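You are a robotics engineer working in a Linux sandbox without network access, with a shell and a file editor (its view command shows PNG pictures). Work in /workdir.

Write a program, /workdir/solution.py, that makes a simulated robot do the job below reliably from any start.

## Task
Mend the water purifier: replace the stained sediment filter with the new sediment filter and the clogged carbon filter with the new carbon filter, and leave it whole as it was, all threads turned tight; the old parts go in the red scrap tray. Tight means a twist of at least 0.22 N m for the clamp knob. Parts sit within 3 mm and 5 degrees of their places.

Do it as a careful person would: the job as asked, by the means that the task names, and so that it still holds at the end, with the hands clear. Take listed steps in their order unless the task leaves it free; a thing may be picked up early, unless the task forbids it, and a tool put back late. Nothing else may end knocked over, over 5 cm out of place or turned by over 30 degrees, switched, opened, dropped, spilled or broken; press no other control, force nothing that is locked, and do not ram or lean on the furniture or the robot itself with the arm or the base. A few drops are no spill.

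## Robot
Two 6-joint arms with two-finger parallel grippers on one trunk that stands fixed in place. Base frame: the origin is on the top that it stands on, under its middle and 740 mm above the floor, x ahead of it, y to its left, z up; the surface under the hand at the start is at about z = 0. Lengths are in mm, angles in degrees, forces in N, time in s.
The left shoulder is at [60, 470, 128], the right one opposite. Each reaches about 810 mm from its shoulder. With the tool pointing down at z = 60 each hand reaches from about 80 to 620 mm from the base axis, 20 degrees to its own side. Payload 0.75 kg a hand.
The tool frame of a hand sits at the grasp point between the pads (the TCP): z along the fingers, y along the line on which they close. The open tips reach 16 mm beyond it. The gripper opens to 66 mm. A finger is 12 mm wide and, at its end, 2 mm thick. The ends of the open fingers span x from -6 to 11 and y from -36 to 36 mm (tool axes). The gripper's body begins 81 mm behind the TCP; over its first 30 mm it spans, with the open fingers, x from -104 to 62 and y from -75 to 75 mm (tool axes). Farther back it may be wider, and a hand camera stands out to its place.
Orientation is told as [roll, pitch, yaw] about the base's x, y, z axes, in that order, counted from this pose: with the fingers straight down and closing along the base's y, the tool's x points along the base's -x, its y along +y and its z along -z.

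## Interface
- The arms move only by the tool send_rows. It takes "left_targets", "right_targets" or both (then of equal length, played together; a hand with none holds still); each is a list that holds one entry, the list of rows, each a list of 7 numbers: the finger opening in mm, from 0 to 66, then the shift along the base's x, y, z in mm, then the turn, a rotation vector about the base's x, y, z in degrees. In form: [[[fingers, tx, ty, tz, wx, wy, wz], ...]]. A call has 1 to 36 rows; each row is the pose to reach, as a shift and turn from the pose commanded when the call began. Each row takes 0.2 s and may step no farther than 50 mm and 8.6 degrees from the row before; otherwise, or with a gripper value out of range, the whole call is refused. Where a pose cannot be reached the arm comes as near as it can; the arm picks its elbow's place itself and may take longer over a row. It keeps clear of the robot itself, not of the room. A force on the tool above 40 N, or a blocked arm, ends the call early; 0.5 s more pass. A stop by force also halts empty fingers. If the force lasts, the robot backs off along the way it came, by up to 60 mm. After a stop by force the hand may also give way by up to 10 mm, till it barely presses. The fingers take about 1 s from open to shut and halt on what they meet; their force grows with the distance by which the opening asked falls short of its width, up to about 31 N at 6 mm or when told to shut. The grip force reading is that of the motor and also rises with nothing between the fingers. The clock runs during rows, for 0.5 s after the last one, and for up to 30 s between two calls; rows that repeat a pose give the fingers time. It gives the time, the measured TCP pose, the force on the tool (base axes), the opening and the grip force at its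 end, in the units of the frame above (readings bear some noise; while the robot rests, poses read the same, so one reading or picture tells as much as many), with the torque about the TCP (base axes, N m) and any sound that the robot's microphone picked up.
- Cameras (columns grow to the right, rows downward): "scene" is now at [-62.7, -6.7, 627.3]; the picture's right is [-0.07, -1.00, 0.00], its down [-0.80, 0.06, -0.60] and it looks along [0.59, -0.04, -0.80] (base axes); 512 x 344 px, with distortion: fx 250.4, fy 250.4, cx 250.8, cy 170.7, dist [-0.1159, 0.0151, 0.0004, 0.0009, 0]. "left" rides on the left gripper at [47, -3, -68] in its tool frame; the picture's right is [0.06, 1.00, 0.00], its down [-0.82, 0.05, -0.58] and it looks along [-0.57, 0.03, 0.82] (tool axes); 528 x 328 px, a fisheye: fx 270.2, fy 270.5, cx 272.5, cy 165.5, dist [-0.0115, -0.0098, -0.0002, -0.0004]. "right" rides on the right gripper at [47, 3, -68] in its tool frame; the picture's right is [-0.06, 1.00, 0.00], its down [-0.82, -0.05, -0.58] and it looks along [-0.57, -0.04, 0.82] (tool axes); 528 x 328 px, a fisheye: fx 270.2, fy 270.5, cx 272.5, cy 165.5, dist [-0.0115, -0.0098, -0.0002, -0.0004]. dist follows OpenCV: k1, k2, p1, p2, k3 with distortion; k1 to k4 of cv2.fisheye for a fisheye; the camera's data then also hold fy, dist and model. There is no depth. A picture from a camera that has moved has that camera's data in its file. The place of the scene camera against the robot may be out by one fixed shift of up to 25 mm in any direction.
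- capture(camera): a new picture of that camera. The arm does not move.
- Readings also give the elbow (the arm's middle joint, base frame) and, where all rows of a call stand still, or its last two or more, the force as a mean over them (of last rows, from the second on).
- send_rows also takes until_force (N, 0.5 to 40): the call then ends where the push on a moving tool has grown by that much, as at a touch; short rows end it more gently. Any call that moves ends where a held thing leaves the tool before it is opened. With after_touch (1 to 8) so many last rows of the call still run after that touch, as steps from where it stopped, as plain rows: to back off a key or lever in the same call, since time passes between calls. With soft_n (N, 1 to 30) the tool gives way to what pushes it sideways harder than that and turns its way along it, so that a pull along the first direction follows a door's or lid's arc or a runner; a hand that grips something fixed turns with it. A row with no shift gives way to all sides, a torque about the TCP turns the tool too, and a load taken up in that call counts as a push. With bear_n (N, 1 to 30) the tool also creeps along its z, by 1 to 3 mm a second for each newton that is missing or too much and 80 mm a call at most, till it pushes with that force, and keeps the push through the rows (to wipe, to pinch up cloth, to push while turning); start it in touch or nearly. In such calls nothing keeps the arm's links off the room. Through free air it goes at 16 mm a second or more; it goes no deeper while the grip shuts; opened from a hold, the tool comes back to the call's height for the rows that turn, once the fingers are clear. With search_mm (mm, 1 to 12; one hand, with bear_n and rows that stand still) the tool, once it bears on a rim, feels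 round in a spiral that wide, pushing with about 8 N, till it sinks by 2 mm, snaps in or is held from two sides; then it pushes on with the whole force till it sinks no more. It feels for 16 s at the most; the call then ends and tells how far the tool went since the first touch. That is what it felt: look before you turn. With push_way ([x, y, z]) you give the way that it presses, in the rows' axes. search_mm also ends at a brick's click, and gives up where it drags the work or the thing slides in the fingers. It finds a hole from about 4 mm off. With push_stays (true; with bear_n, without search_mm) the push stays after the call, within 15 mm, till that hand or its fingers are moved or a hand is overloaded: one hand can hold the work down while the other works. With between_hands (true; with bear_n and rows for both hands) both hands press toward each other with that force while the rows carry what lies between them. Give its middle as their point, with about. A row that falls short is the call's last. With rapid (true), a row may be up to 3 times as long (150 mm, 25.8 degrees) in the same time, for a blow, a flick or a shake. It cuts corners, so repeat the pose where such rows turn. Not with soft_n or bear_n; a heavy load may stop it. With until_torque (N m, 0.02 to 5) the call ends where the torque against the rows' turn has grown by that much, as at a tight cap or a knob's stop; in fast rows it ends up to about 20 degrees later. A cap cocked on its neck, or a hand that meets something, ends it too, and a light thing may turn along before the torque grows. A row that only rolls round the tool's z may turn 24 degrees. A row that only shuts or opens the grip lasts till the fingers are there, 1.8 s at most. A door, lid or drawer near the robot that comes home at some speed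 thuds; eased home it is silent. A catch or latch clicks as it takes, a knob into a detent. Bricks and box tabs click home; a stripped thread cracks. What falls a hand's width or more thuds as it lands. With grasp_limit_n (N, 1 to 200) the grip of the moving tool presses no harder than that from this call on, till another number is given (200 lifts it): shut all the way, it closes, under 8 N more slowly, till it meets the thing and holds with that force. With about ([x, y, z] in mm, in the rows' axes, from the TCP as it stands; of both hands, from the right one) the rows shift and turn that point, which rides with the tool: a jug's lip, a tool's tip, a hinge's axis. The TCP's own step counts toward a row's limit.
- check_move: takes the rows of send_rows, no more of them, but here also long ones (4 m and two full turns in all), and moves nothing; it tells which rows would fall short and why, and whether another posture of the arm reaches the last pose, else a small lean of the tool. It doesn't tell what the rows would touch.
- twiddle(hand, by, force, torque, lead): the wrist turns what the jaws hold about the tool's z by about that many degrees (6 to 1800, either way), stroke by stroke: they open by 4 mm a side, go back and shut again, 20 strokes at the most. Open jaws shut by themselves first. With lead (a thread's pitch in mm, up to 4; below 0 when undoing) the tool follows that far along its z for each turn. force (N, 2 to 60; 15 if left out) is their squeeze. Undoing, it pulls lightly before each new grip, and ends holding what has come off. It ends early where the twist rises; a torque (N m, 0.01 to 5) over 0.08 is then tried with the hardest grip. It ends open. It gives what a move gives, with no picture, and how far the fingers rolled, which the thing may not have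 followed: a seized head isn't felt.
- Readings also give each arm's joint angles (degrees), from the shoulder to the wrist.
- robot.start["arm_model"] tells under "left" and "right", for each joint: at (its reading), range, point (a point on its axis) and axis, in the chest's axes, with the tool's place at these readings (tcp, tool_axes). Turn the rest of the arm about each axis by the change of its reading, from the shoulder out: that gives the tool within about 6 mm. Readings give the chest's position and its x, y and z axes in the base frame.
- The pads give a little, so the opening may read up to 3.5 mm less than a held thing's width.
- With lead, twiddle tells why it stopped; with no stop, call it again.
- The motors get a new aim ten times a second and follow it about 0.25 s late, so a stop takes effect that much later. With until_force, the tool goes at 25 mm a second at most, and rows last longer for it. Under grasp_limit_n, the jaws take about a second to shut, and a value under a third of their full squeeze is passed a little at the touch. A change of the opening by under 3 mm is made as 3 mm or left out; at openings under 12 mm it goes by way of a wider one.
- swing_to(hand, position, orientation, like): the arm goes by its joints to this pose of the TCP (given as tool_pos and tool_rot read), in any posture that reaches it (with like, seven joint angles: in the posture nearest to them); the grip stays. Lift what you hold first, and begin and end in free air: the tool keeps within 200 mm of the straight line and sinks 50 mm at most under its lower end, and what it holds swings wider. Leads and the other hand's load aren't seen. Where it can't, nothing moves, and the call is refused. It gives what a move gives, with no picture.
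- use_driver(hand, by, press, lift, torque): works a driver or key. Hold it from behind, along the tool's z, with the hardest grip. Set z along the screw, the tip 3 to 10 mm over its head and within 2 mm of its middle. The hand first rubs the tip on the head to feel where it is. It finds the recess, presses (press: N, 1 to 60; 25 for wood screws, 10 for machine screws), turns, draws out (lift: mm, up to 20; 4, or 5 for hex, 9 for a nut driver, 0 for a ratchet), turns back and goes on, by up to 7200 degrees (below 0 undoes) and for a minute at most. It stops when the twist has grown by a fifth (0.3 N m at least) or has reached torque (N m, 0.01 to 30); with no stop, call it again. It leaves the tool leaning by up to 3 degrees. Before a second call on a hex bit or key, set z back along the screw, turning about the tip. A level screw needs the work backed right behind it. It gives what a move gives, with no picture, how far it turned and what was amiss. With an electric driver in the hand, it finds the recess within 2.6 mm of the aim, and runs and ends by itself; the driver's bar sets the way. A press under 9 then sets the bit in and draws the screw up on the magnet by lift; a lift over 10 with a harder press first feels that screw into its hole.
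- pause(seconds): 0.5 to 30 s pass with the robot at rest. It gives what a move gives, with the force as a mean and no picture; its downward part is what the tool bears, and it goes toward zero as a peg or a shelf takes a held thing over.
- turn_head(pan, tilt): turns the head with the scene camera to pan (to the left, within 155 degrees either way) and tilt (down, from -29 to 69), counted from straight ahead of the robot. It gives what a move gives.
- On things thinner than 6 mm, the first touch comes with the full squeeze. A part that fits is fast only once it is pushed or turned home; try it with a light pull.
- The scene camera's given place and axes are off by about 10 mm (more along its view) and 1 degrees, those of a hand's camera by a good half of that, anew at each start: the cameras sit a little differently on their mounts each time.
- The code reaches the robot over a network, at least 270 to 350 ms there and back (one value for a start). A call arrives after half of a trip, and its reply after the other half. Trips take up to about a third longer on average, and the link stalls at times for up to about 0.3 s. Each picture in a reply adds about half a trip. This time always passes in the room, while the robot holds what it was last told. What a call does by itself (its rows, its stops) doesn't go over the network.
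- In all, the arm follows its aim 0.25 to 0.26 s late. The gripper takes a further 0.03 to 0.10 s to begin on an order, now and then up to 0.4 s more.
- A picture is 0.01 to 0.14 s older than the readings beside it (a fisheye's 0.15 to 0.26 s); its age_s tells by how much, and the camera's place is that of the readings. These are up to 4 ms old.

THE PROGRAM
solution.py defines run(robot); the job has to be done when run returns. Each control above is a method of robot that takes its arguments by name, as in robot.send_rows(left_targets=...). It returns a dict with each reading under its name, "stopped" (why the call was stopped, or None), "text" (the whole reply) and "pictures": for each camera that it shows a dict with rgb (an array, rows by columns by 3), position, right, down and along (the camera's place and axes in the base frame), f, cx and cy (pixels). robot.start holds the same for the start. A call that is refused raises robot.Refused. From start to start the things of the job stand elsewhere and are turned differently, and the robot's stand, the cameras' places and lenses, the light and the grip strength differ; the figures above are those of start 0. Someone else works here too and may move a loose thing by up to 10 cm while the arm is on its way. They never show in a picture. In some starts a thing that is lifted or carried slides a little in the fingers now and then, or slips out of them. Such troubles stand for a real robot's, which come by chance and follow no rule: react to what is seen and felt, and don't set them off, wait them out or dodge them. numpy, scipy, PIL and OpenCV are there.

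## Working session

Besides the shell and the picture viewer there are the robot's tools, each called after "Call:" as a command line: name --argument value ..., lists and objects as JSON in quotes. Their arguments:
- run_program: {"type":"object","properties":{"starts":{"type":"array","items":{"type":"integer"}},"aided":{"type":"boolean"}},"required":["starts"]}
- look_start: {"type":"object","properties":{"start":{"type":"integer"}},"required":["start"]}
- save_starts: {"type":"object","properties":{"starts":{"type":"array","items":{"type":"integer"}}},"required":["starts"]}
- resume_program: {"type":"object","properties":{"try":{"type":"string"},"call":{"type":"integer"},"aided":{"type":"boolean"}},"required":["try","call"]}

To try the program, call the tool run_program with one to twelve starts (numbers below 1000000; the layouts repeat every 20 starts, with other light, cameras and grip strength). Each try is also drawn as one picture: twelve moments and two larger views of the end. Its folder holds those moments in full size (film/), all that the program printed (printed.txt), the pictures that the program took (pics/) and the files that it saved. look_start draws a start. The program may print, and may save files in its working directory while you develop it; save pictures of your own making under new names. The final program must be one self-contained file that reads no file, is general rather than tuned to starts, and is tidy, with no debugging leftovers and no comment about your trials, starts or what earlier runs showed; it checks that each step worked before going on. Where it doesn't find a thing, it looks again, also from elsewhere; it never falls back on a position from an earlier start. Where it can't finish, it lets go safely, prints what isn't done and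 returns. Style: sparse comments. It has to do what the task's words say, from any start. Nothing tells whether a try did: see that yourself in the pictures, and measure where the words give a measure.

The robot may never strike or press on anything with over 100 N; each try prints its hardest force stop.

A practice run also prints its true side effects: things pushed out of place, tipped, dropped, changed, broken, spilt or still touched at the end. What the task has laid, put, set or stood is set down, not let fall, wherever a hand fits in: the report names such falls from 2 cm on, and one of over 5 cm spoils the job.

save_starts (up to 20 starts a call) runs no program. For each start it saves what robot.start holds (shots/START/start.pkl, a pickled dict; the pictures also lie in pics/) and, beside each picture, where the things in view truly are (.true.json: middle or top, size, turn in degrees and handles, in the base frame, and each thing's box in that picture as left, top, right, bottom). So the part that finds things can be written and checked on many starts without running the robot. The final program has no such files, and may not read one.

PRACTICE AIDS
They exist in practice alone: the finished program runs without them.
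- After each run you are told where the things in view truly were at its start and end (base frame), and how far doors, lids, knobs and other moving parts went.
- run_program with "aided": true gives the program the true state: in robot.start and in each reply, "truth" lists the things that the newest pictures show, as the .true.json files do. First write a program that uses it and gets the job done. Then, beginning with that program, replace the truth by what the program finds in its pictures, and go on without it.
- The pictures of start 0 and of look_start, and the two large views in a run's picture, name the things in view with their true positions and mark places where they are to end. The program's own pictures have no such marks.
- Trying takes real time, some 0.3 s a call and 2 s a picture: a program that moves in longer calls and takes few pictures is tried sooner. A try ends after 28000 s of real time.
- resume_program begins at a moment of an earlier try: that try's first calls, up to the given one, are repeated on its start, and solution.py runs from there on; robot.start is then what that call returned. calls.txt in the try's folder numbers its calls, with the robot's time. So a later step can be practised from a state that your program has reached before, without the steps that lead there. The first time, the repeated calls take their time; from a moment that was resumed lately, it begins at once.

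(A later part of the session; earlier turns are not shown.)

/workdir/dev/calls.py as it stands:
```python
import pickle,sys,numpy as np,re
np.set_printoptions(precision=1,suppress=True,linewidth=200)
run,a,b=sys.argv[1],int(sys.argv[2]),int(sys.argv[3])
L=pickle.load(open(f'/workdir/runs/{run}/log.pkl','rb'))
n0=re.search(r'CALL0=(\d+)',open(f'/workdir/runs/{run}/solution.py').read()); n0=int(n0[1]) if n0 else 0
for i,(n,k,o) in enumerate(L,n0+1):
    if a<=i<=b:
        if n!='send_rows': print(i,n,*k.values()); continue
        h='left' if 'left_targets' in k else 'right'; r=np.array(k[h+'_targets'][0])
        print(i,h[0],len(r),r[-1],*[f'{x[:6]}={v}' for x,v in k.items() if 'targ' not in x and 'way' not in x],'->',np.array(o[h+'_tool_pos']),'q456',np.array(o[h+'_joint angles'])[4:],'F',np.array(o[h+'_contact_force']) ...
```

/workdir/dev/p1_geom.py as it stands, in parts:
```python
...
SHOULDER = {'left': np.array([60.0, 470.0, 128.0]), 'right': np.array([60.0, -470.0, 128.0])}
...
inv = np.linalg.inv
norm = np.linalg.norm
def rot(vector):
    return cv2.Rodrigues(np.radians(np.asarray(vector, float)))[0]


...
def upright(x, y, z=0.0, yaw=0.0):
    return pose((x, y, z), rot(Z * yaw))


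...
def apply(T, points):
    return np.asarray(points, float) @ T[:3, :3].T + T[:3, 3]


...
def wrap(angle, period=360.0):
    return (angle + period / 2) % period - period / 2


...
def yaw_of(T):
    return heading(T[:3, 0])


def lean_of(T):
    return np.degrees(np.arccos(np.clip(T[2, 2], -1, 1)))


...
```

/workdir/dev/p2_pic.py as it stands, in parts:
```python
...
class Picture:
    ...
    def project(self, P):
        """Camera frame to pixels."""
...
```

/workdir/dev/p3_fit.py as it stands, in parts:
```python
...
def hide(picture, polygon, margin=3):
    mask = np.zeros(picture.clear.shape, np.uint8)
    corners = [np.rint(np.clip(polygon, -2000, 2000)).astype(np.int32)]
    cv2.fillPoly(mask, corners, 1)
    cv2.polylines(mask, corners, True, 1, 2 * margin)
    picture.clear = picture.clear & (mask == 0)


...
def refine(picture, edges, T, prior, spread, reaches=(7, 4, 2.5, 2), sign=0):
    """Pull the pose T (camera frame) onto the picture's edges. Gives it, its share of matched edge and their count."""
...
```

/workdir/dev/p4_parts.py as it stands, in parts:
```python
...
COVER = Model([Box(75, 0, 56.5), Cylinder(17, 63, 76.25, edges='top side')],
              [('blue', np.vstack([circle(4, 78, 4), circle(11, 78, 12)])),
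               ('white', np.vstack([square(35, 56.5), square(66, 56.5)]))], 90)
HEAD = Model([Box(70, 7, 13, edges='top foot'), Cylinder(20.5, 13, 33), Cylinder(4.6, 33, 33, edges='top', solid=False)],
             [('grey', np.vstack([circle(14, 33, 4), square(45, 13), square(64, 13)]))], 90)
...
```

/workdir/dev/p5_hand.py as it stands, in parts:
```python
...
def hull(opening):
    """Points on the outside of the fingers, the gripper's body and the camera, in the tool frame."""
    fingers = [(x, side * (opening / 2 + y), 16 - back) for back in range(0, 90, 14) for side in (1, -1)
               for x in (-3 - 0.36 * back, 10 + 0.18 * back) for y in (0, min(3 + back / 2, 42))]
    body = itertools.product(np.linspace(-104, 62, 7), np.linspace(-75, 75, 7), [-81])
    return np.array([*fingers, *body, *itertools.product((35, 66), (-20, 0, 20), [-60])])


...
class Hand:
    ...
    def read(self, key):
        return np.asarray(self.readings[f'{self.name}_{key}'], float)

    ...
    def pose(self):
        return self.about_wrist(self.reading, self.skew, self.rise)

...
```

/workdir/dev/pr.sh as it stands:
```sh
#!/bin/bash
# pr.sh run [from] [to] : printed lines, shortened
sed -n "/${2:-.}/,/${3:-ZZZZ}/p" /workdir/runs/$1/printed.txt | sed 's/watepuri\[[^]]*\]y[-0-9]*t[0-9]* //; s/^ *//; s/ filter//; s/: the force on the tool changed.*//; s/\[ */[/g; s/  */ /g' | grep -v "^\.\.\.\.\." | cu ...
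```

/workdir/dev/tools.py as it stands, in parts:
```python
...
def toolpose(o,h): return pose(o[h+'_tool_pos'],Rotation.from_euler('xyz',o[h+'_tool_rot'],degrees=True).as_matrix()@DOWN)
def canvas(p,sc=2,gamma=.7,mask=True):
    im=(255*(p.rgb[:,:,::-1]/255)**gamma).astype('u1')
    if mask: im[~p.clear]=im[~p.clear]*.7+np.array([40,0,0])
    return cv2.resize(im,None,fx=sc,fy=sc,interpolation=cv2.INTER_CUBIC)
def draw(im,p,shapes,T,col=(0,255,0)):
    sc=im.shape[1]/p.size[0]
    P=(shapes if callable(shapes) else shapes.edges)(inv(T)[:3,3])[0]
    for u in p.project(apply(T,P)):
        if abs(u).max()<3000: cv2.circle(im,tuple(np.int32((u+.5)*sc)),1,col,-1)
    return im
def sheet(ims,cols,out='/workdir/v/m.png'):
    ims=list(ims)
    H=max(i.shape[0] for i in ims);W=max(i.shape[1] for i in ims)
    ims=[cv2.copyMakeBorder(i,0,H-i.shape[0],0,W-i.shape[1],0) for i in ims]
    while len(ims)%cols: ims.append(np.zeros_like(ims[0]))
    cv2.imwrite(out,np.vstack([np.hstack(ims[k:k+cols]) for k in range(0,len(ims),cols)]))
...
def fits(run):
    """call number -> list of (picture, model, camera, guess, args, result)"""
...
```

```bash
cd /workdir; for s in 10 11 12 13 15 17; do echo "--- $s"; grep -E "guide|TROUBLE|SLIP|choose.*(cover|head)|STOP.*(force|block)" runs/030_start$s/printed.txt | sed 's/^ *//; s/\[ */[/g; s/  */ /g' | cut -c1-150; done; dev/pr.sh 030_start10 "SCENE 3" | tail -22
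```

```text
--- 10
choose left cover cost 7 spin -17 lean 4 0.4s
choose right filter head cost 9 spin 19 lean 0 0.5s
choose right filter head cost 0 spin -2 lean 0 0.6s
choose right filter head cost 0 spin -3 lean 0 0.9s
guide #267 q0.89 guess [-6.5 -4.1 64.1] seen [-7.6 -4.2 63.6] y-0.0 lean [-0.1 0.1] true [-7. -5.9] 63.5 y0 t1
guide #270 q0.85 guess [1. -1. 52.8] seen [1.4 -1.4 54.2] y-0.6 lean [-0. -0.3] true [0.9 -2.4] 52.5 y0 t1
guide #273 q0.79 guess [1.3 -0.5 51.4] seen [2.2 -1. 53.2] y-0.1 lean [-0.3 -0.6] true [0.1 -1.2] 49.5 y0 t1
guide #276 q0.74 guess [0.3 0.7 52.3] seen [1.5 -1.1 54.8] y-0.1 lean [0. -0.2] true [-1.6 0.2] 48.5 y0 t0
guide #279 q0.80 guess [1.3 1.2 54.6] seen [-0.4 3. 52.2] y0.0 lean [0.2 -0. ] true [-2.2 2.3] 48.5 y0 t1
guide #285 q0.86 guess [-10.1 -1. 43.6] seen [-10.3 -0.2 43.8] y-3.3 lean [1.6 2.4] true [-10.1 -1.1] 40.5 y-5 t2
TROUBLE put the filter head back the filter head does not go on
--- 11
choose left cover cost 11 spin 11 lean 16 1.0s
choose right filter head cost 11 spin 35 lean 0 0.8s
choose right filter head cost 2 spin -19 lean 0 1.3s
choose right filter head cost 2 spin -19 lean 0 0.8s
guide #276 q0.88 guess [-4.7 0.7 64.7] seen [-5.5 0.3 63.6] y1.1 lean [0.1 -0.1] true [-6.1 1.2] 64.5 y0 t1
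guide #279 q0.79 guess [0.3 0.5 51.3] seen [0.1 0.4 51.5] y-0.5 lean [-0.5 0. ] true [-0. 1.4] 51.5 y-1 t1
guide #282 q0.80 guess [0.1 -0.2 1.6] seen [-4.1 0.8 1.8] y0.6 lean [0.7 -0.8] true [-0.2 0.4] 1.5 y0 t1
choose left cover cost 10 spin -8 lean 24 0.4s
choose left cover cost 10 spin -9 lean 24 0.5s
guide #396 q0.80 guess [8.2 -3.5 64.6] seen [8.1 -10.8 62.5] y0.8 lean [-0.4 -0.2] true [8.9 -7.7] 67.0 y0 t1
guide #399 q0.76 guess [-0.2 0.4 53.7] seen [0.5 0.6 54.6] y0.1 lean [0.4 -0.1] true [2.3 4.2] 58.0 y0 t2
guide #402 q0.88 guess [1.5 0.3 24.7] seen [1. 2.1 26.1] y-0.2 lean [-0.7 -0.9] true [2.2 3.2] 28.0 y0 t2
guide #405 q0.92 guess [-2.4 -1.3 19.8] seen [-1.8 1.1 19.3] y0.2 lean [0.4 -0.6] true [-0. 1.4] 23.0 y0 t3
guide #408 q0.95 guess [-0.4 2.1 17.5] seen [-0.2 4.3 18. ] y-0.1 lean [0.2 -1.3] true [1.1 2.3] 21.0 y-1 t3
guide #411 q0.96 guess [-1.1 0.3 19. ] seen [-1.4 1.5 19.2] y0.1 lean [0.4 -0.7] true [-0.3 -0.6] 22.0 y0 t5
guide #414 q0.89 guess [1.1 0.7 -3.8] seen [0.2 2.1 -4.5] y-0.7 lean [-0.8 -1.9] true [-0.2 0.4] 0.0 y-1 t0
--- 12
choose left cover cost 6 spin 40 lean 4 1.6s
choose right filter head cost 11 spin 31 lean 0 0.8s
choose right filter head cost 4 spin -44 lean 0 1.3s
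choose right filter head cost 4 spin -44 lean 0 2.5s
guide #253 q0.84 guess [-2. 7.2 63.4] seen [-1.7 7.9 62.8] y1.5 lean [0.1 0.1] true [-1. 7.8] 62.5 y1 t1
guide #256 q0.85 guess [0.3 -0.5 52.2] seen [-0.5 -0.4 52. ] y-0.3 lean [-0. -0.1] true [0.8 -1. ] 52.5 y-1 t1
guide #258 q0.87 guess [-0. 0.3 0.4] seen [2.7 0.5 0.4] y-1.3 lean [0.7 -0.7] true [1.1 -0. ] 0.5 y-1 t0
choose left cover cost 10 spin -44 lean 16 0.6s
choose left cover cost 10 spin -47 lean 16 0.7s
TROUBLE put the cover back the cover is not where it was seen
choose left cover cost 10 spin -47 lean 16 0.5s
choose left cover cost 10 spin -5 lean 12 0.4s
guide #367 q0.92 guess [7.8 -0.4 67.9] seen [8.7 1.4 67.8] y-88.4 lean [-1.4 -1.3] true [8.4 0.1] 71.0 y-89 t1
guide #370 q0.89 guess [0.1 0. 54.4] seen [0.7 1.6 54.5] y-90.3 lean [-0.2 -0.7] true [1.3 0.9] 58.0 y-91 t2
guide #373 q0.91 guess [0.1 -0. 55.4] seen [0.2 0.1 56. ] y-90.5 lean [-0.4 -0.5] true [0.8 -1. ] 59.0 y-91 t3
guide #376 q0.96 guess [-0.8 0.5 20.2] seen [-1.1 1. 20.8] y-90.6 lean [-0.1 -0. ] true [-0.9 0.5] 24.0 y-91 t3
guide #379 q0.95 guess [2.4 -2. -3. ] seen [1.2 1.1 -3.9] y-91.1 lean [-1.9 -1.4] true [-0.2 -0.7] 0.0 y-91 t0
--- 13
choose right cover cost 9 spin -45 lean 8 1.9s
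choose left filter head cost 9 spin 12 lean 0 0.5s
choose left filter head cost 2 spin 10 lean 0 0.6s
choose left filter head cost 2 spin 9 lean 0 0.6s
guide #299 q0.84 guess [-1.8 7.4 62.9] seen [-1.6 8.4 63.4] y1.5 lean [0.1 -0.4] true [-1.5 9. ] 63.5 y1 t1
guide #302 q0.86 guess [-0.6 0.5 51.6] seen [-1.1 0.3 52.1] y-0.0 lean [0.6 0.2] true [-1. 1.2] 51.5 y-1 t2
guide #304 q0.89 guess [-1. -0.2 1.2] seen [-0.9 0.1 1.4] y0.1 lean [0.3 -0.3] true [-0.3 0.5] 0.5 y0 t1
choose right cover cost 8 spin 27 lean 16 0.6s
choose right cover cost 8 spin 27 lean 16 0.5s
guide #425 q0.91 guess [-5. -1.9 65.3] seen [-2.1 0.9 62.3] y-0.2 lean [0.9 -1.2] true [-1. 1.2] 67.0 y0 t0
guide #428 q0.93 guess [0.6 -0.7 52.6] seen [-0.2 0.3 52.1] y0.3 lean [0.2 -0.5] true [0.4 1.2] 58.0 y0 t2
guide #431 q0.87 guess [1.6 -0.5 19.8] seen [1.2 0.2 19.7] y-0.2 lean [0.1 -0.1] true [2.5 0.4] 26.0 y0 t2
guide #434 q0.87 guess [-2.6 -0.5 -6.1] seen [-2.1 1.2 -6.1] y-1.0 lean [1.4 -0.7] true [0.4 1.2] 0.0 y-1 t0
--- 15
choose right cover cost 14 spin 22 lean 20 0.9s
choose left filter head cost 9 spin -10 lean 0 0.6s
choose left filter head cost 3 spin 23 lean 4 0.7s
choose left filter head cost 3 spin 21 lean 4 0.6s
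guide #285 q0.87 guess [8.5 3.1 62.7] seen [4.3 2.2 61.7] y0.7 lean [0.1 -0.3] true [5.2 1.1] 62.5 y1 t1
guide #288 q0.87 guess [0.9 0.3 50.3] seen [0.7 0.9 49.7] y0.1 lean [0.2 -0.4] true [2.5 -0.2] 51.5 y0 t1
guide #294 q0.88 guess [-1. 2.7 -1.3] seen [-0.8 3.6 -0.8] y-1.0 lean [-0.5 -2.6] true [0.3 -0.2] 0.5 y-1 t0
choose right cover cost 12 spin -13 lean 28 0.4s
choose right cover cost 12 spin -13 lean 28 0.8s
guide #420 q0.87 guess [-8.6 -5.8 61.1] seen [-6.1 -5.2 58.8] y-2.4 lean [0.8 -2.3] true [-4.7 -8.2] 63.0 y-2 t1
guide #423 q0.90 guess [0.8 -1.3 48.9] seen [-0. 1.5 48.1] y0.0 lean [-0.5 -0.9] true [1.1 -2. ] 53.0 y1 t2
guide #426 q0.91 guess [-0.1 0.1 58.6] seen [-0.1 0.5 58.4] y-0.3 lean [0.2 -0.4] true [1.6 -2.9] 64.0 y0 t2
guide #429 q0.91 guess [-1.2 1.1 22.6] seen [-1.4 1.8 23.3] y0.1 lean [0.2 -0.5] true [0.2 -2.4] 28.0 y1 t2
guide #432 q0.92 guess [0.3 0.2 21.8] seen [0.3 0.2 22. ] y-0.4 lean [0.1 -0.4] true [2. -3.8] 27.0 y0 t3
guide #435 q0.89 guess [-4.3 2.6 -4.7] seen [-3.1 4.5 -6.2] y0.4 lean [1.5 -1.9] true [0.3 -0.2] 0.0 y0 t0
--- 17
choose left cover cost 16 spin -30 lean 24 0.6s
choose right filter head cost 11 spin 33 lean 0 1.1s
choose right filter head cost 2 spin 19 lean 0 0.7s
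choose right filter head cost 2 spin 20 lean 0 0.9s
guide #278 q0.88 guess [-5.8 1.2 62.1] seen [-7.9 0.8 61.5] y1.5 lean [0.3 -0.7] true [-8. 2.] 61.5 y0 t1
guide #281 q0.87 guess [0.1 -0.3 52. ] seen [0.6 0.4 51. ] y-0.4 lean [-0.5 -0.1] true [0. 1.] 51.5 y-1 t1
guide #283 q0.78 guess [0.7 -0.5 -0.8] seen [-0.2 -0.6 1.5] y-0.1 lean [-0.5 -0.4] true [1. -0.] 0.5 y0 t0
choose left cover cost 14 spin 20 lean 32 0.5s
choose left cover cost 14 spin 18 lean 32 0.6s
guide #394 q0.86 guess [6.4 -5.5 62.5] seen [4.2 -5.3 59.5] y0.4 lean [-0.2 -1.4] true [5. -7.] 64.0 y-1 t1
guide #397 q0.91 guess [-0.7 0.3 52.8] seen [0.2 2.2 52.6] y-0.3 lean [0.6 -0.5] true [2. -1.] 58.0 y-1 t2
guide #400 q0.92 guess [1. -0.3 54.1] seen [1.1 0.4 54.2] y0.2 lean [0.2 -0.4] true [2. -2.] 59.0 y-1 t3
guide #403 q0.96 guess [-0.5 -0. 25.8] seen [-1.2 0.2 25.8] y-0.1 lean [-0.6 -1.3] true [-1. -3.] 30.0 y-2 t3
guide #407 q0.80 guess [3.1 -1. 0.7] seen [2.2 -0.4 -1.4] y-0.2 lean [-1.9 -2.6] true [1. -3.] 6.0 y0 t2
seize #261 t764 right [170.1 -258.9 33. ] z [0.1 -0.1 -57.3] q6 4.5 F [1.9 0.8 0.5] Tz 0.04 w 39.8
lift #262 t766 right [168.7 -262.3 52. ] z [-0.1 -0.9 -57.3] q6 4.5 F [0.5 -0.7 -6.8] Tz 0.00 w 39.6
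inspect #263 head ok [2. 0.2 33. ] axis [-0.1 -0. ] at [167.4 -264.5 19. ] y-0.8 filthead[167, -264, 36]y176t1
carry #264 t772 right [237.5 -2.2 216.2] z [-0.1 0.2 -57.3] q6 -5.9 F [-4.9 -12. -6.6] Tz -0.08 w 39.6
inspect #265 head ok [2.1 0.2 33. ] axis [-0.2 -0.1] at [236.7 -4. 183.1] y14.4 filthead[236, -9, 199]y-168t1
guide #267 q0.89 guess [-6.5 -4.1 64.1] seen [-7.6 -4.2 63.6] y-0.0 lean [-0.1 0.1] true [-7. -5.9] 63.5 y0 t1
guide #270 q0.85 guess [1. -1. 52.8] seen [1.4 -1.4 54.2] y-0.6 lean [-0. -0.3] true [0.9 -2.4] 52.5 y0 t1
guide #273 q0.79 guess [1.3 -0.5 51.4] seen [2.2 -1. 53.2] y-0.1 lean [-0.3 -0.6] true [0.1 -1.2] 49.5 y0 t1
guide #276 q0.74 guess [0.3 0.7 52.3] seen [1.5 -1.1 54.8] y-0.1 lean [0. -0.2] true [-1.6 0.2] 48.5 y0 t0
guide #279 q0.80 guess [1.3 1.2 54.6] seen [-0.4 3. 52.2] y0.0 lean [0.2 -0. ] true [-2.2 2.3] 48.5 y0 t1
26 3 0.0 0.0 {} [2.4 -1.1 44.2]
bear 44.2 #280 t813 right [234.8 -13.8 196.3] z [1. 1.8 -57.3] q6 -6.7 F [1.6 5.5 6.7] Tz -0.02 w 39.4
20 5 2.5 0 {} [2.8 -0.7 44. ]
bear 44.0 #281 t818 right [234.9 -13.9 196.1] z [1.3 2.8 -57.2] q6 -6.7 F [-2.7 -5.3 3.4] Tz 0.00 w 39.0
3 4 0.0 0.0 {'search_mm': 6} [6.8 3.1 43.6]
bear 43.6 #282 t835 right [237.9 -9.1 195.7] z [0.9 2.7 -57.2] q6 -7.8 F [-3.9 0.2 8.3] Tz -0.09 w 38.5
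20 5 2.5 0 {} [10.1 1. 43.6]
bear 43.6 #284 t842 right [241.7 -10.5 195.7] z [0.9 3. -57.2] q6 -8.0 F [-3.5 -2.5 4.8] Tz -0.03 w 38.5
guide #285 q0.86 guess [-10.1 -1. 43.6] seen [-10.3 -0.2 43.8] y-3.3 lean [1.6 2.4] true [-10.1 -1.1] 40.5 y-5 t2
TROUBLE put the head back the filter head does not go on
== trouble9 done at call 285, t=842
newcarb[184, 13, 76]y-119t0 membfilt[200, -61, 76]y-168t0 filthead[241, -13, 176]y-173t2 puricove[25, 233, 39]y177t0 clamknob[17, -228, 11]y166t0 staisedi[401, -271, 54]y
```

```bash
cd /workdir; python3 dev/calls.py 030_start10 277 284 | cut -c1-420; python3 - <<'E'
import pickle
L=pickle.load(open('/workdir/runs/030_start10/log.pkl','rb'))
print(L[281][2]['text'][:600])
E
grep -h -A1 "search_mm" runs/0[2-3]*/printed.txt | grep -v "^--" | cut -c1-120 | head -40; dev/pr.sh 030_start15 "guide #288" "guide #294"; dev/pr.sh 030_start17 "guide #403" "ALL"; dev/pr.sh 030_start12 "== s11" "guide"
```

```text
277 r 14 [ 0.   1.8 -0.8 -2.8  0.2  0.1  0.1] -> [236.2 -19.4 195.6] q456 [-1.1 95.7 -6.7] F [ 1.8  4.5 -2.2] T-0.03 w 39.4  ["right joints allow a turn about the tool's z of: [180.0, -160.0]"]
278 r 14 [ 0.   1.   0.9  0.2  0.1 -0.2  0. ] -> [236.2 -19.9 198.4] q456 [-1.4 96.2 -6.7] F [-1.4 -3.3 -5.1] T-0.08 w 39.4  ["right joints allow a turn about the tool's z of: [180.0, -160.0]"]
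279 capture scene
280 r 26 [ 0.  0.  0. -0. -0.  0.  0.] bear_n=3 -> [237.3 -18.5 190.4] q456 [-1.4 92.1 -6.7] F [1.6 5.5 6.7] T-0.02 w 39.4  ["right joints allow a turn about the tool's z of: [180.0, -160.0]"]
281 r 20 [ 0.  0.  0.  0. -0.  0.  0.] bear_n=5 -> [237.4 -18.6 190.1] q456 [-1.4 90.4 -6.7] F [-2.7 -5.3  3.4] T0.00 w 39.0  ["right joints allow a turn about the tool's z of: [180.0, -160.0]"]
282 r 3 [ 0.  0.  0.  0. -0.  0.  0.] bear_n=4 search=6 -> [240.4 -13.8 189.7] q456 [-1.  91.5 -7.8] F [-3.9  0.2  8.3] T-0.09 w 38.5  ["right joints allow a turn about the tool's z of: [180.0, -160.0]"]
283 r 6 [ 0.  0. -0.  0. -0. -0. -0.] soft_n=2 -> [240.5 -13.8 189.7] q456 [-0.9 91.5 -7.8] F [-2.5  0.8  9. ] T-0.13 w 38.5  ["right joints allow a turn about the tool's z of: [180.0, -160.0]"]
284 r 20 [ 0.  0. -0.  0.  0. -0.  0.] bear_n=5 -> [244.1 -15.2 189.7] q456 [-1.  91.1 -8. ] F [-3.5 -2.5  4.8] T-0.03 w 38.5  ["right joints allow a turn about the tool's z of: [180.0, -160.0]"]
time_s: 835.4
left_tool_pos: [251.3, 407.3, 313.7]
left_tool_rot: [2.5, -1.5, -20.5]
left_contact_force: [-0.1, 0.6, -0.8]
left_mean force: [0.17, -0.19, 0.04]
left_torque: [0.0, 0.0, 0.02]
left_gripper_width: 63.8
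left_grasp_force: 0.1
left_joint angles: [20.6, -28.2, 0.0, 100.2, -2.6, 106.6, -0.7]
left_elbow: [-23.0, 500.9, 420.9]
right_tool_pos: [240.4, -13.8, 189.7]
right_tool_rot: [-1.2, -1.7, 76.5]
right_contact_force: [-3.9, 0.2, 8.3]
right_mean force: [-0.38, -0.74, 6.59]
right_torque: [-0.12, 0.11, -0.09]
right_gripper_width: 38.5
right_grasp_force: 29.1
right_joint angles: [68.8, 25.
         3 4 0.0 0.0 {'search_mm': 6} [-0.1 -0.9  1.6]
    bear 1.6 #375 t979 right [273.7 -48.4 181.1] z [  4.3   1.6 -57.1] q6 2.4 F [-0.7 -7.7  3.4] Tz -0.11 w 32.2
         3 4 0.0 0.0 {'search_mm': 6} [ 6.8  3.1 43.6]
    bear 43.6 #282 t835 right [237.9  -9.1 195.7] z [  0.9   2.7 -57.2] q6 -7.8 F [-3.9  0.2  8.3] Tz -0.09 w 38.5
         3 4 0.0 0.0 {'search_mm': 6} [-0.2  0.1 -0. ]
    bear -0.0 #311 t887 right [281.2 -49.7 181.4] z [  0.3   2.  -57.3] q6 -4.8 F [1.9 4.9 5.1] Tz 0.00 w 32.2
         3 4 0.0 0.0 {'search_mm': 6} [ 1.1 -0.3  2.1]
    bear 2.1 #336 t927 left [222.   27.4 180.3] z [  2.7  -3.6 -57.1] q6 -3.1 F [ 1.6 -5.1  3.1] Tz 0.02 w 32.2
         3 4 0.0 0.0 {'search_mm': 6} [ 1.4  1.  22.9]
    bear 22.9 #291 t806 left [344.1  28.8 177.2] z [  2.2  -5.1 -57. ] q6 -9.5 F [ 1.4 -1.  -0.8] Tz 0.01 w 41.4
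guide #288 q0.87 guess [0.9 0.3 50.3] seen [0.7 0.9 49.7] y0.1 lean [0.2 -0.4] true [2.5 -0.2] 51.5 y0 t1
25 3 0.0 0.0 {} [1.8 -1.4 39. ]
bear 39.0 #289 t795 left [343.7 26.3 193.3] z [2. -5. -57.] q6 -8.9 F [5.6 -9.6 6.4] Tz 0.06 w 41.4
20 5 2.5 0 {} [0.8 -0.7 39. ]
bear 39.0 #290 t800 left [342.7 27.9 193.3] z [2.5 -5.8 -56.9] q6 -9.2 F [-0.8 2.8 4.2] Tz -0.01 w 41.4
STOP 291 stopped in row 3 (left hand): it sank and bears again, or is held from two sides; the commanded pose is now th
3 4 0.0 0.0 {'search_mm': 6} [1.4 1. 22.9]
bear 22.9 #291 t806 left [344.1 28.8 177.2] z [2.2 -5.1 -57. ] q6 -9.5 F [1.4 -1. -0.8] Tz 0.01 w 41.4
20 5 2.5 0 {} [2.7 1. -1.3]
bear -1.3 #293 t813 left [344.9 28.9 153. ] z [2.8 -6.1 -56.9] q6 -9.8 F [0.1 1. 1.2] Tz 0.06 w 41.4
guide #294 q0.88 guess [-1. 2.7 -1.3] seen [-0.8 3.6 -0.8] y-1.0 lean [-0.5 -2.6] true [0.3 -0.2] 0.5 y-1 t0
guide #403 q0.96 guess [-0.5 -0. 25.8] seen [-1.2 0.2 25.8] y-0.1 lean [-0.6 -1.3] true [-1. -3.] 30.0 y-2 t3
14 3 0.0 0.0 {} [1.7 -0.3 7.7]
bear 7.7 #404 t1150 left [313.1 -60.3 213. ] z [8.3 -30.7 -47.7] q6 -17.5 F [3.7 -8.9 4.4] Tz 0.13 w 32.7
20 5 2.5 4 {} [0.9 -0.2 3.6]
bear 3.6 #405 t1155 left [311.7 -58.4 208.7] z [8.5 -31.7 -46.9] q6 -18.7 F [-0.7 1.4 5.1] Tz -0.24 w 32.7
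20 5 2.5 4 {} [-1. -3.1 0.7]
bear 0.7 #406 t1160 left [309.6 -60.7 205.7] z [8.5 -32.1 -46.7] q6 -19.0 F [0.6 -3.4 7.7] Tz 0.16 w 32.7
guide #407 q0.80 guess [3.1 -1. 0.7] seen [2.2 -0.4 -1.4] y-0.2 lean [-1.9 -2.6] true [1. -3.] 6.0 y0 t2
release #409 t1166 left [306.7 -41.5 213.2] z [8. -30.1 -48.1] q6 -18.8 F [3.7 -9.1 0.7] Tz -0.04 w 53.8
look #410 l purifier FAIL q0.39 c0.99 1.6s [316.6 -66.1] y-93.2 d [0. 0.] skew [5.8 -0.7] rise -9.4 filthead[301, -67, 135]y-90t0 puricove[298, -66, 168]y-90t4 clamknob[3
== s12 done at call 410, t=1166
SCENE 12 413 filthead[301, -67, 135]y-90t0 puricove[298, -66, 168]y-90t4
ALL DONE
== s11 done at call 339, t=949
spot #341 purifier ok q0.90 c1.00 0.6s [216. -21.8 -0. ] y-75 puricove[5, 228, 39]y176t0
choose left cover cost 10 spin -44 lean 16 0.6s
look #344 l cover ok q0.93 c0.97 2.2s [16.4 230.9] y-92.4 d [0.9 1. ] skew [5.7 -1. ] rise 0.9 puricove[5, 228, 39]y176t0
choose left cover cost 10 spin -47 lean 16 0.7s
look #346 l cover FAIL q0.49 c0.25 2.1s [16.4 230.9] y-92.4 d [0. 0.] skew [5.7 -1. ] rise 0.9 puricove[53, 184, 39]y175t0
TROUBLE put the cover back the cover is not where it was seen
== trouble12 done at call 346, t=968
spot #351 purifier ok q0.90 c1.00 0.5s [216. -21.8 -0. ] y-75 puricove[53, 184, 39]y175t0
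choose left cover cost 10 spin -47 lean 16 0.5s
look #354 l cover ok q0.89 c1.00 1.5s [67.7 187.5] y-92.6 d [51.2 -43.4] skew [5.9 -1.1] rise 0.5 puricove[53, 184, 39]y175t0
choose left cover cost 10 spin -5 lean 12 0.4s
look #356 l cover ok q0.95 c0.88 0.9s [68.2 185. ] y-91.0 d [0.5 -2.5] skew [5.3 -1.3] rise -0.3 puricove[53, 184, 39]y175t0
look #359 l cover ok q0.92 c0.85 0.8s [67.9 186. ] y-90.8 d [-0.2 1. ] skew [5.1 -1.2] rise 0.1 puricove[53, 184, 39]y175t0
look #361 l cover ok q0.83 c0.80 0.3s [68.5 187.4] y-90.4 d [0.5 1.4] skew [5. -0.9] rise -0.1 puricove[53, 184, 39]y175t0
close_in #361 t1009 left [68. 186.7 81.9] z [-0.2 -11.9 -56. ] q6 -6.8 F [0.4 -1.5 -0.5] Tz -0.03 w 53.7
seize #362 t1012 left [67.8 186.7 81.9] z [-0.3 -11.9 -56. ] q6 -6.8 F [0.1 0.5 -0.5] Tz 0.03 w 32.8
lift #363 t1014 left [68.3 190.3 99.1] z [-0.1 -10.7 -56.3] q6 -6.1 F [0.5 -1.3 -5. ] Tz -0.04 w 32.8
inspect #364 cover ok [16.2 0.3 80.6] axis [-11.7 -0.3] at [68.7 191.1 16.9] y-90.3 puricove[54, 188, 56]y175t1
carry #365 t1020 left [238. -22.4 275.1] z [2.7 -11.9 -56. ] q6 -3.0 F [-3.2 12.1 -9.3] Tz -0.10 w 32.8
inspect #366 cover ok [16.3 0.1 80.6] axis [-11.7 -0.2] at [237.9 -23.6 192.9] y-75.3 puricove[216, -33, 235]y-164t1
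guide #367 q0.92 guess [7.8 -0.4 67.9] seen [8.7 1.4 67.8] y-88.4 lean [-1.4 -1.3] true [8.4 0.1] 71.0 y-89 t1
```

```bash
cd /workdir; cat > dev/a15.py <<'E'
exec(open('/workdir/dev/tools.py').read())
exec(open('/workdir/dev/p5_hand.py').read())
import re
def data(run):
    L=pickle.load(open(f'/workdir/runs/{run}/log.pkl','rb')); F=fits(run); txt=open(f'/workdir/runs/{run}/printed.txt').read()
    out=[]; body=None; last={}
    G={int(n) for n in re.findall(r'guide #(\d+)',txt)}; S={int(n):int(i) for i,n in re.findall(r'SCENE (\d+) (\d+)',txt)}
    for n,(nm,k,o) in enumerate(L,1):
        last.update(o)
        if nm!='capture' or k['camera']!='scene': continue
        t={x['name']:x for x in o['truth']}
        if n in F and F[n][-1][4][:2]==(40,15): body=F[n][-1]; out.append(dict(kind='body',fit=body,t=t,n=n))
        if n in G:
            p=Picture(o['pictures']['scene']); p.pose=body[0].pose
            part='filter head' if t['filter head']['centre'][2]>140 or 'clamp knob' not in t or t['clamp knob']['centre'][2]<100 else 'purifier cover' if 'filter head' in t else None
            out.append(dict(kind='guide',p=p,t=t,n=n,last=dict(last)))
        if n in S: out.append(dict(kind='scene%d'%S[n],p=Picture(o['pictures']['scene']),t=t,n=n))
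    return out
E
sed -i "/part='filter head'/d" dev/a15.py; cat > /tmp/a.py <<'E'
exec(open('/workdir/dev/a15.py').read())
D={s:data('030_start%d'%s) for s in (10,11,12,13,15,17)}
def true_body(t,keep={}):
    P=t['water purifier']; c=np.array(P['centre'])-rot(Z*P['yaw'])@[27.7,0,0]; return upright(c[0],c[1],0,P['yaw'])
ims=[]
for sb in ([15,15,16,1,1,5],[15,15,.01,1,1,5],[15,15,.01,.01,.01,5]):
  print('body spread',sb); E={'h':[],'c':[]}
  for s,d in D.items():
    nb=0;row=''
    for e in d:
        if e['kind']=='body':
            p,m,cam,g,args,o=e['fit']; W=p.pose@o[0]; G=cam@upright(*W[:2,3],0,yaw_of(W))
            B,q,_=refine(p,m.edges,o[0],G,sb,(4,3,2,2)); TB=true_body(e['t']); TB=TB@pose(R=rot(Z*90*round(wrap(yaw_of(W)-yaw_of(TB))/90)))
            part='filter head' if len(m.shapes)>12 else 'purifier cover'; row+=' | %s z%.0f l%.1f:'%(part[-4:],(p.pose@B)[2,3],lean_of(p.pose@B))
        if e['kind']=='guide':
            L=e['t'][part]; M=HEAD if part=='filter head' else COVER; p=e['p']
            if L['tilt']>2: continue
            R=inv(TB)@upright(*L['centre'][:2],L['centre'][2]-(16.5 if M is HEAD else 39),L['yaw'])
            h=min(SHOULDER,key=lambda h:norm(e['last'][h+'_tool_pos'][:2]-TB[:2,3])); tool=B@inv(TB)@toolpose(e['last'],h)
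            keep=p.clear; hide(p,cv2.convexHull(p.project(apply(tool,hull(40))).astype('f4'))[:,0])
            T,q,_=refine(p,M.edges,B@R,B@R,[12,12,.01,.01,.01,4],(4,3,2,2))
            if sb[2]>1 and len(ims)<40: 
                c=np.int32(p.project((B@R)[:3,3])*4); ims.append(draw(canvas(p,4,1),p,M,B@R)[c[1]-260:c[1]+200,c[0]-250:c[0]+250])
            p.clear=keep
            err=TB[:3,:3]@((inv(B)@T)[:3,3]-R[:3,3]); row+=' (%.1f %.1f)'%tuple(err[:2]); E[part[-4] if M is HEAD else 'c'].append(err[:2])
    print(s,row)
  for k in E: print(k,np.mean(E[k],0),np.std(E[k],0))
sheet(ims[::3][:12],4)
E
python3 /tmp/a.py
```

```text
body spread [15, 15, 16, 1, 1, 5]
10  | head z5 l2.1: (-3.1 -7.5) (-4.2 -4.1) (-5.3 -1.1) (-5.1 -3.6) (-5.3 -4.7) (-1.8 -6.3)
11  | head z3 l0.6: (-1.3 -1.2) (-0.9 -0.5) (-0.5 3.1) | over z4 l0.8: (-7.0 1.9) (-6.3 1.5) (-4.3 1.5) (-4.8 0.4)
12  | head z2 l0.6: (0.3 0.5) (0.1 1.1) (0.4 -1.6) | over z2 l0.7: | over z2 l0.7: (-3.0 1.3) (-2.4 1.1) (-2.3 0.3)
13  | head z5 l0.9: (-0.8 0.4) (-0.8 0.2) (-0.0 0.5) | over z7 l1.0: (-3.8 0.7) (-3.7 1.0) (-2.3 0.9) (-2.8 1.0)
15  | head z-1 l1.6: (0.3 0.2) (-0.1 0.9) (0.8 0.1) | over z-0 l1.6: (-5.0 -0.1) (-1.8 0.4) (-1.6 -0.1) (-0.0 -0.6) (-3.0 0.3)
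17  | head z2 l1.3: (-1.9 -0.5) (-1.0 -0.8) (-0.2 0.6) | over z4 l1.3: (-3.2 2.0) (-1.2 2.8) (1.2 2.2)
h [-1.45 -1.15] [1.92 2.57]
c [-3.01  0.96] [1.94 0.87]
body spread [15, 15, 0.01, 1, 1, 5]
10  | head z-0 l2.1: (-2.9 -7.3) (-4.3 -2.6) (-5.2 -1.6) (-4.9 -5.2) (-5.3 -4.0) (-1.7 -5.3)
11  | head z0 l0.6: (-1.6 -0.6) (-1.1 -0.2) (-0.9 3.7) | over z0 l0.9: (-6.9 0.8) (-6.2 0.7) (-4.0 1.0) (-4.9 0.1)
12  | head z-0 l0.7: (0.0 0.0) (-0.3 0.8) (0.1 -1.9) | over z-0 l0.7: | over z-0 l0.8: (-3.1 1.1) (-2.4 0.8) (-2.4 0.3)
13  | head z-0 l1.1: (-1.8 0.7) (-1.9 0.5) (-1.0 0.8) | over z0 l1.1: (-3.5 1.4) (-3.6 1.1) (-2.5 1.0) (-2.8 1.3)
15  | head z-0 l1.6: (0.3 0.3) (-0.1 1.0) (0.9 0.2) | over z-0 l1.6: (-4.9 -0.1) (-1.8 0.4) (-1.6 -0.1) (-0.0 -0.6) (-2.9 0.3)
17  | head z-0 l1.3: (-1.7 -0.4) (-0.8 -0.7) (-0.3 -0.5) | over z0 l1.6: (-5.3 1.5) (-1.6 2.4) (0.9 1.5)
h [-1.63 -1.06] [1.82 2.51]
c [-3.13  0.78] [1.92 0.69]
body spread [15, 15, 0.01, 0.01, 0.01, 5]
10  | head z0 l0.0: (-1.7 -1.6) (-2.6 -3.2) (-3.3 -3.8) (-3.7 -1.4) (-4.1 -1.3) (-0.2 -2.9)
11  | head z0 l0.0: (-1.8 -2.0) (-1.3 -1.3) (-1.0 3.0) | over z0 l0.0: (-6.5 -1.1) (-5.8 -0.9) (-4.0 -0.2) (-4.5 -0.7)
12  | head z0 l0.0: (1.3 0.9) (1.0 1.6) (0.9 -1.8) | over z0 l0.0: | over z0 l0.0: (-1.6 2.2) (-1.1 1.6) (-1.7 0.9)
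13  | head z0 l0.0: (-0.1 2.2) (-0.3 1.8) (-0.2 1.6) | over z0 l0.0: (-2.0 2.1) (-2.2 1.8) (-1.6 1.4) (-2.4 1.4)
15  | head z-0 l0.0: (3.5 -1.8) (2.9 -0.8) (2.4 -0.9) | over z-0 l0.0: (-1.0 -1.3) (1.6 -1.2) (1.7 -1.7) (2.2 -1.4) (-1.0 -0.4)
17  | head z0 l0.0: (0.2 -2.2) (0.8 -2.3) (0.5 -0.9) | over z0 l0.0: (-1.0 -0.4) (0.9 0.3) (-5.6 0.6)
h [-0.33 -0.81] [2.02 1.86]
c [-1.86  0.15] [2.45 1.27]
```

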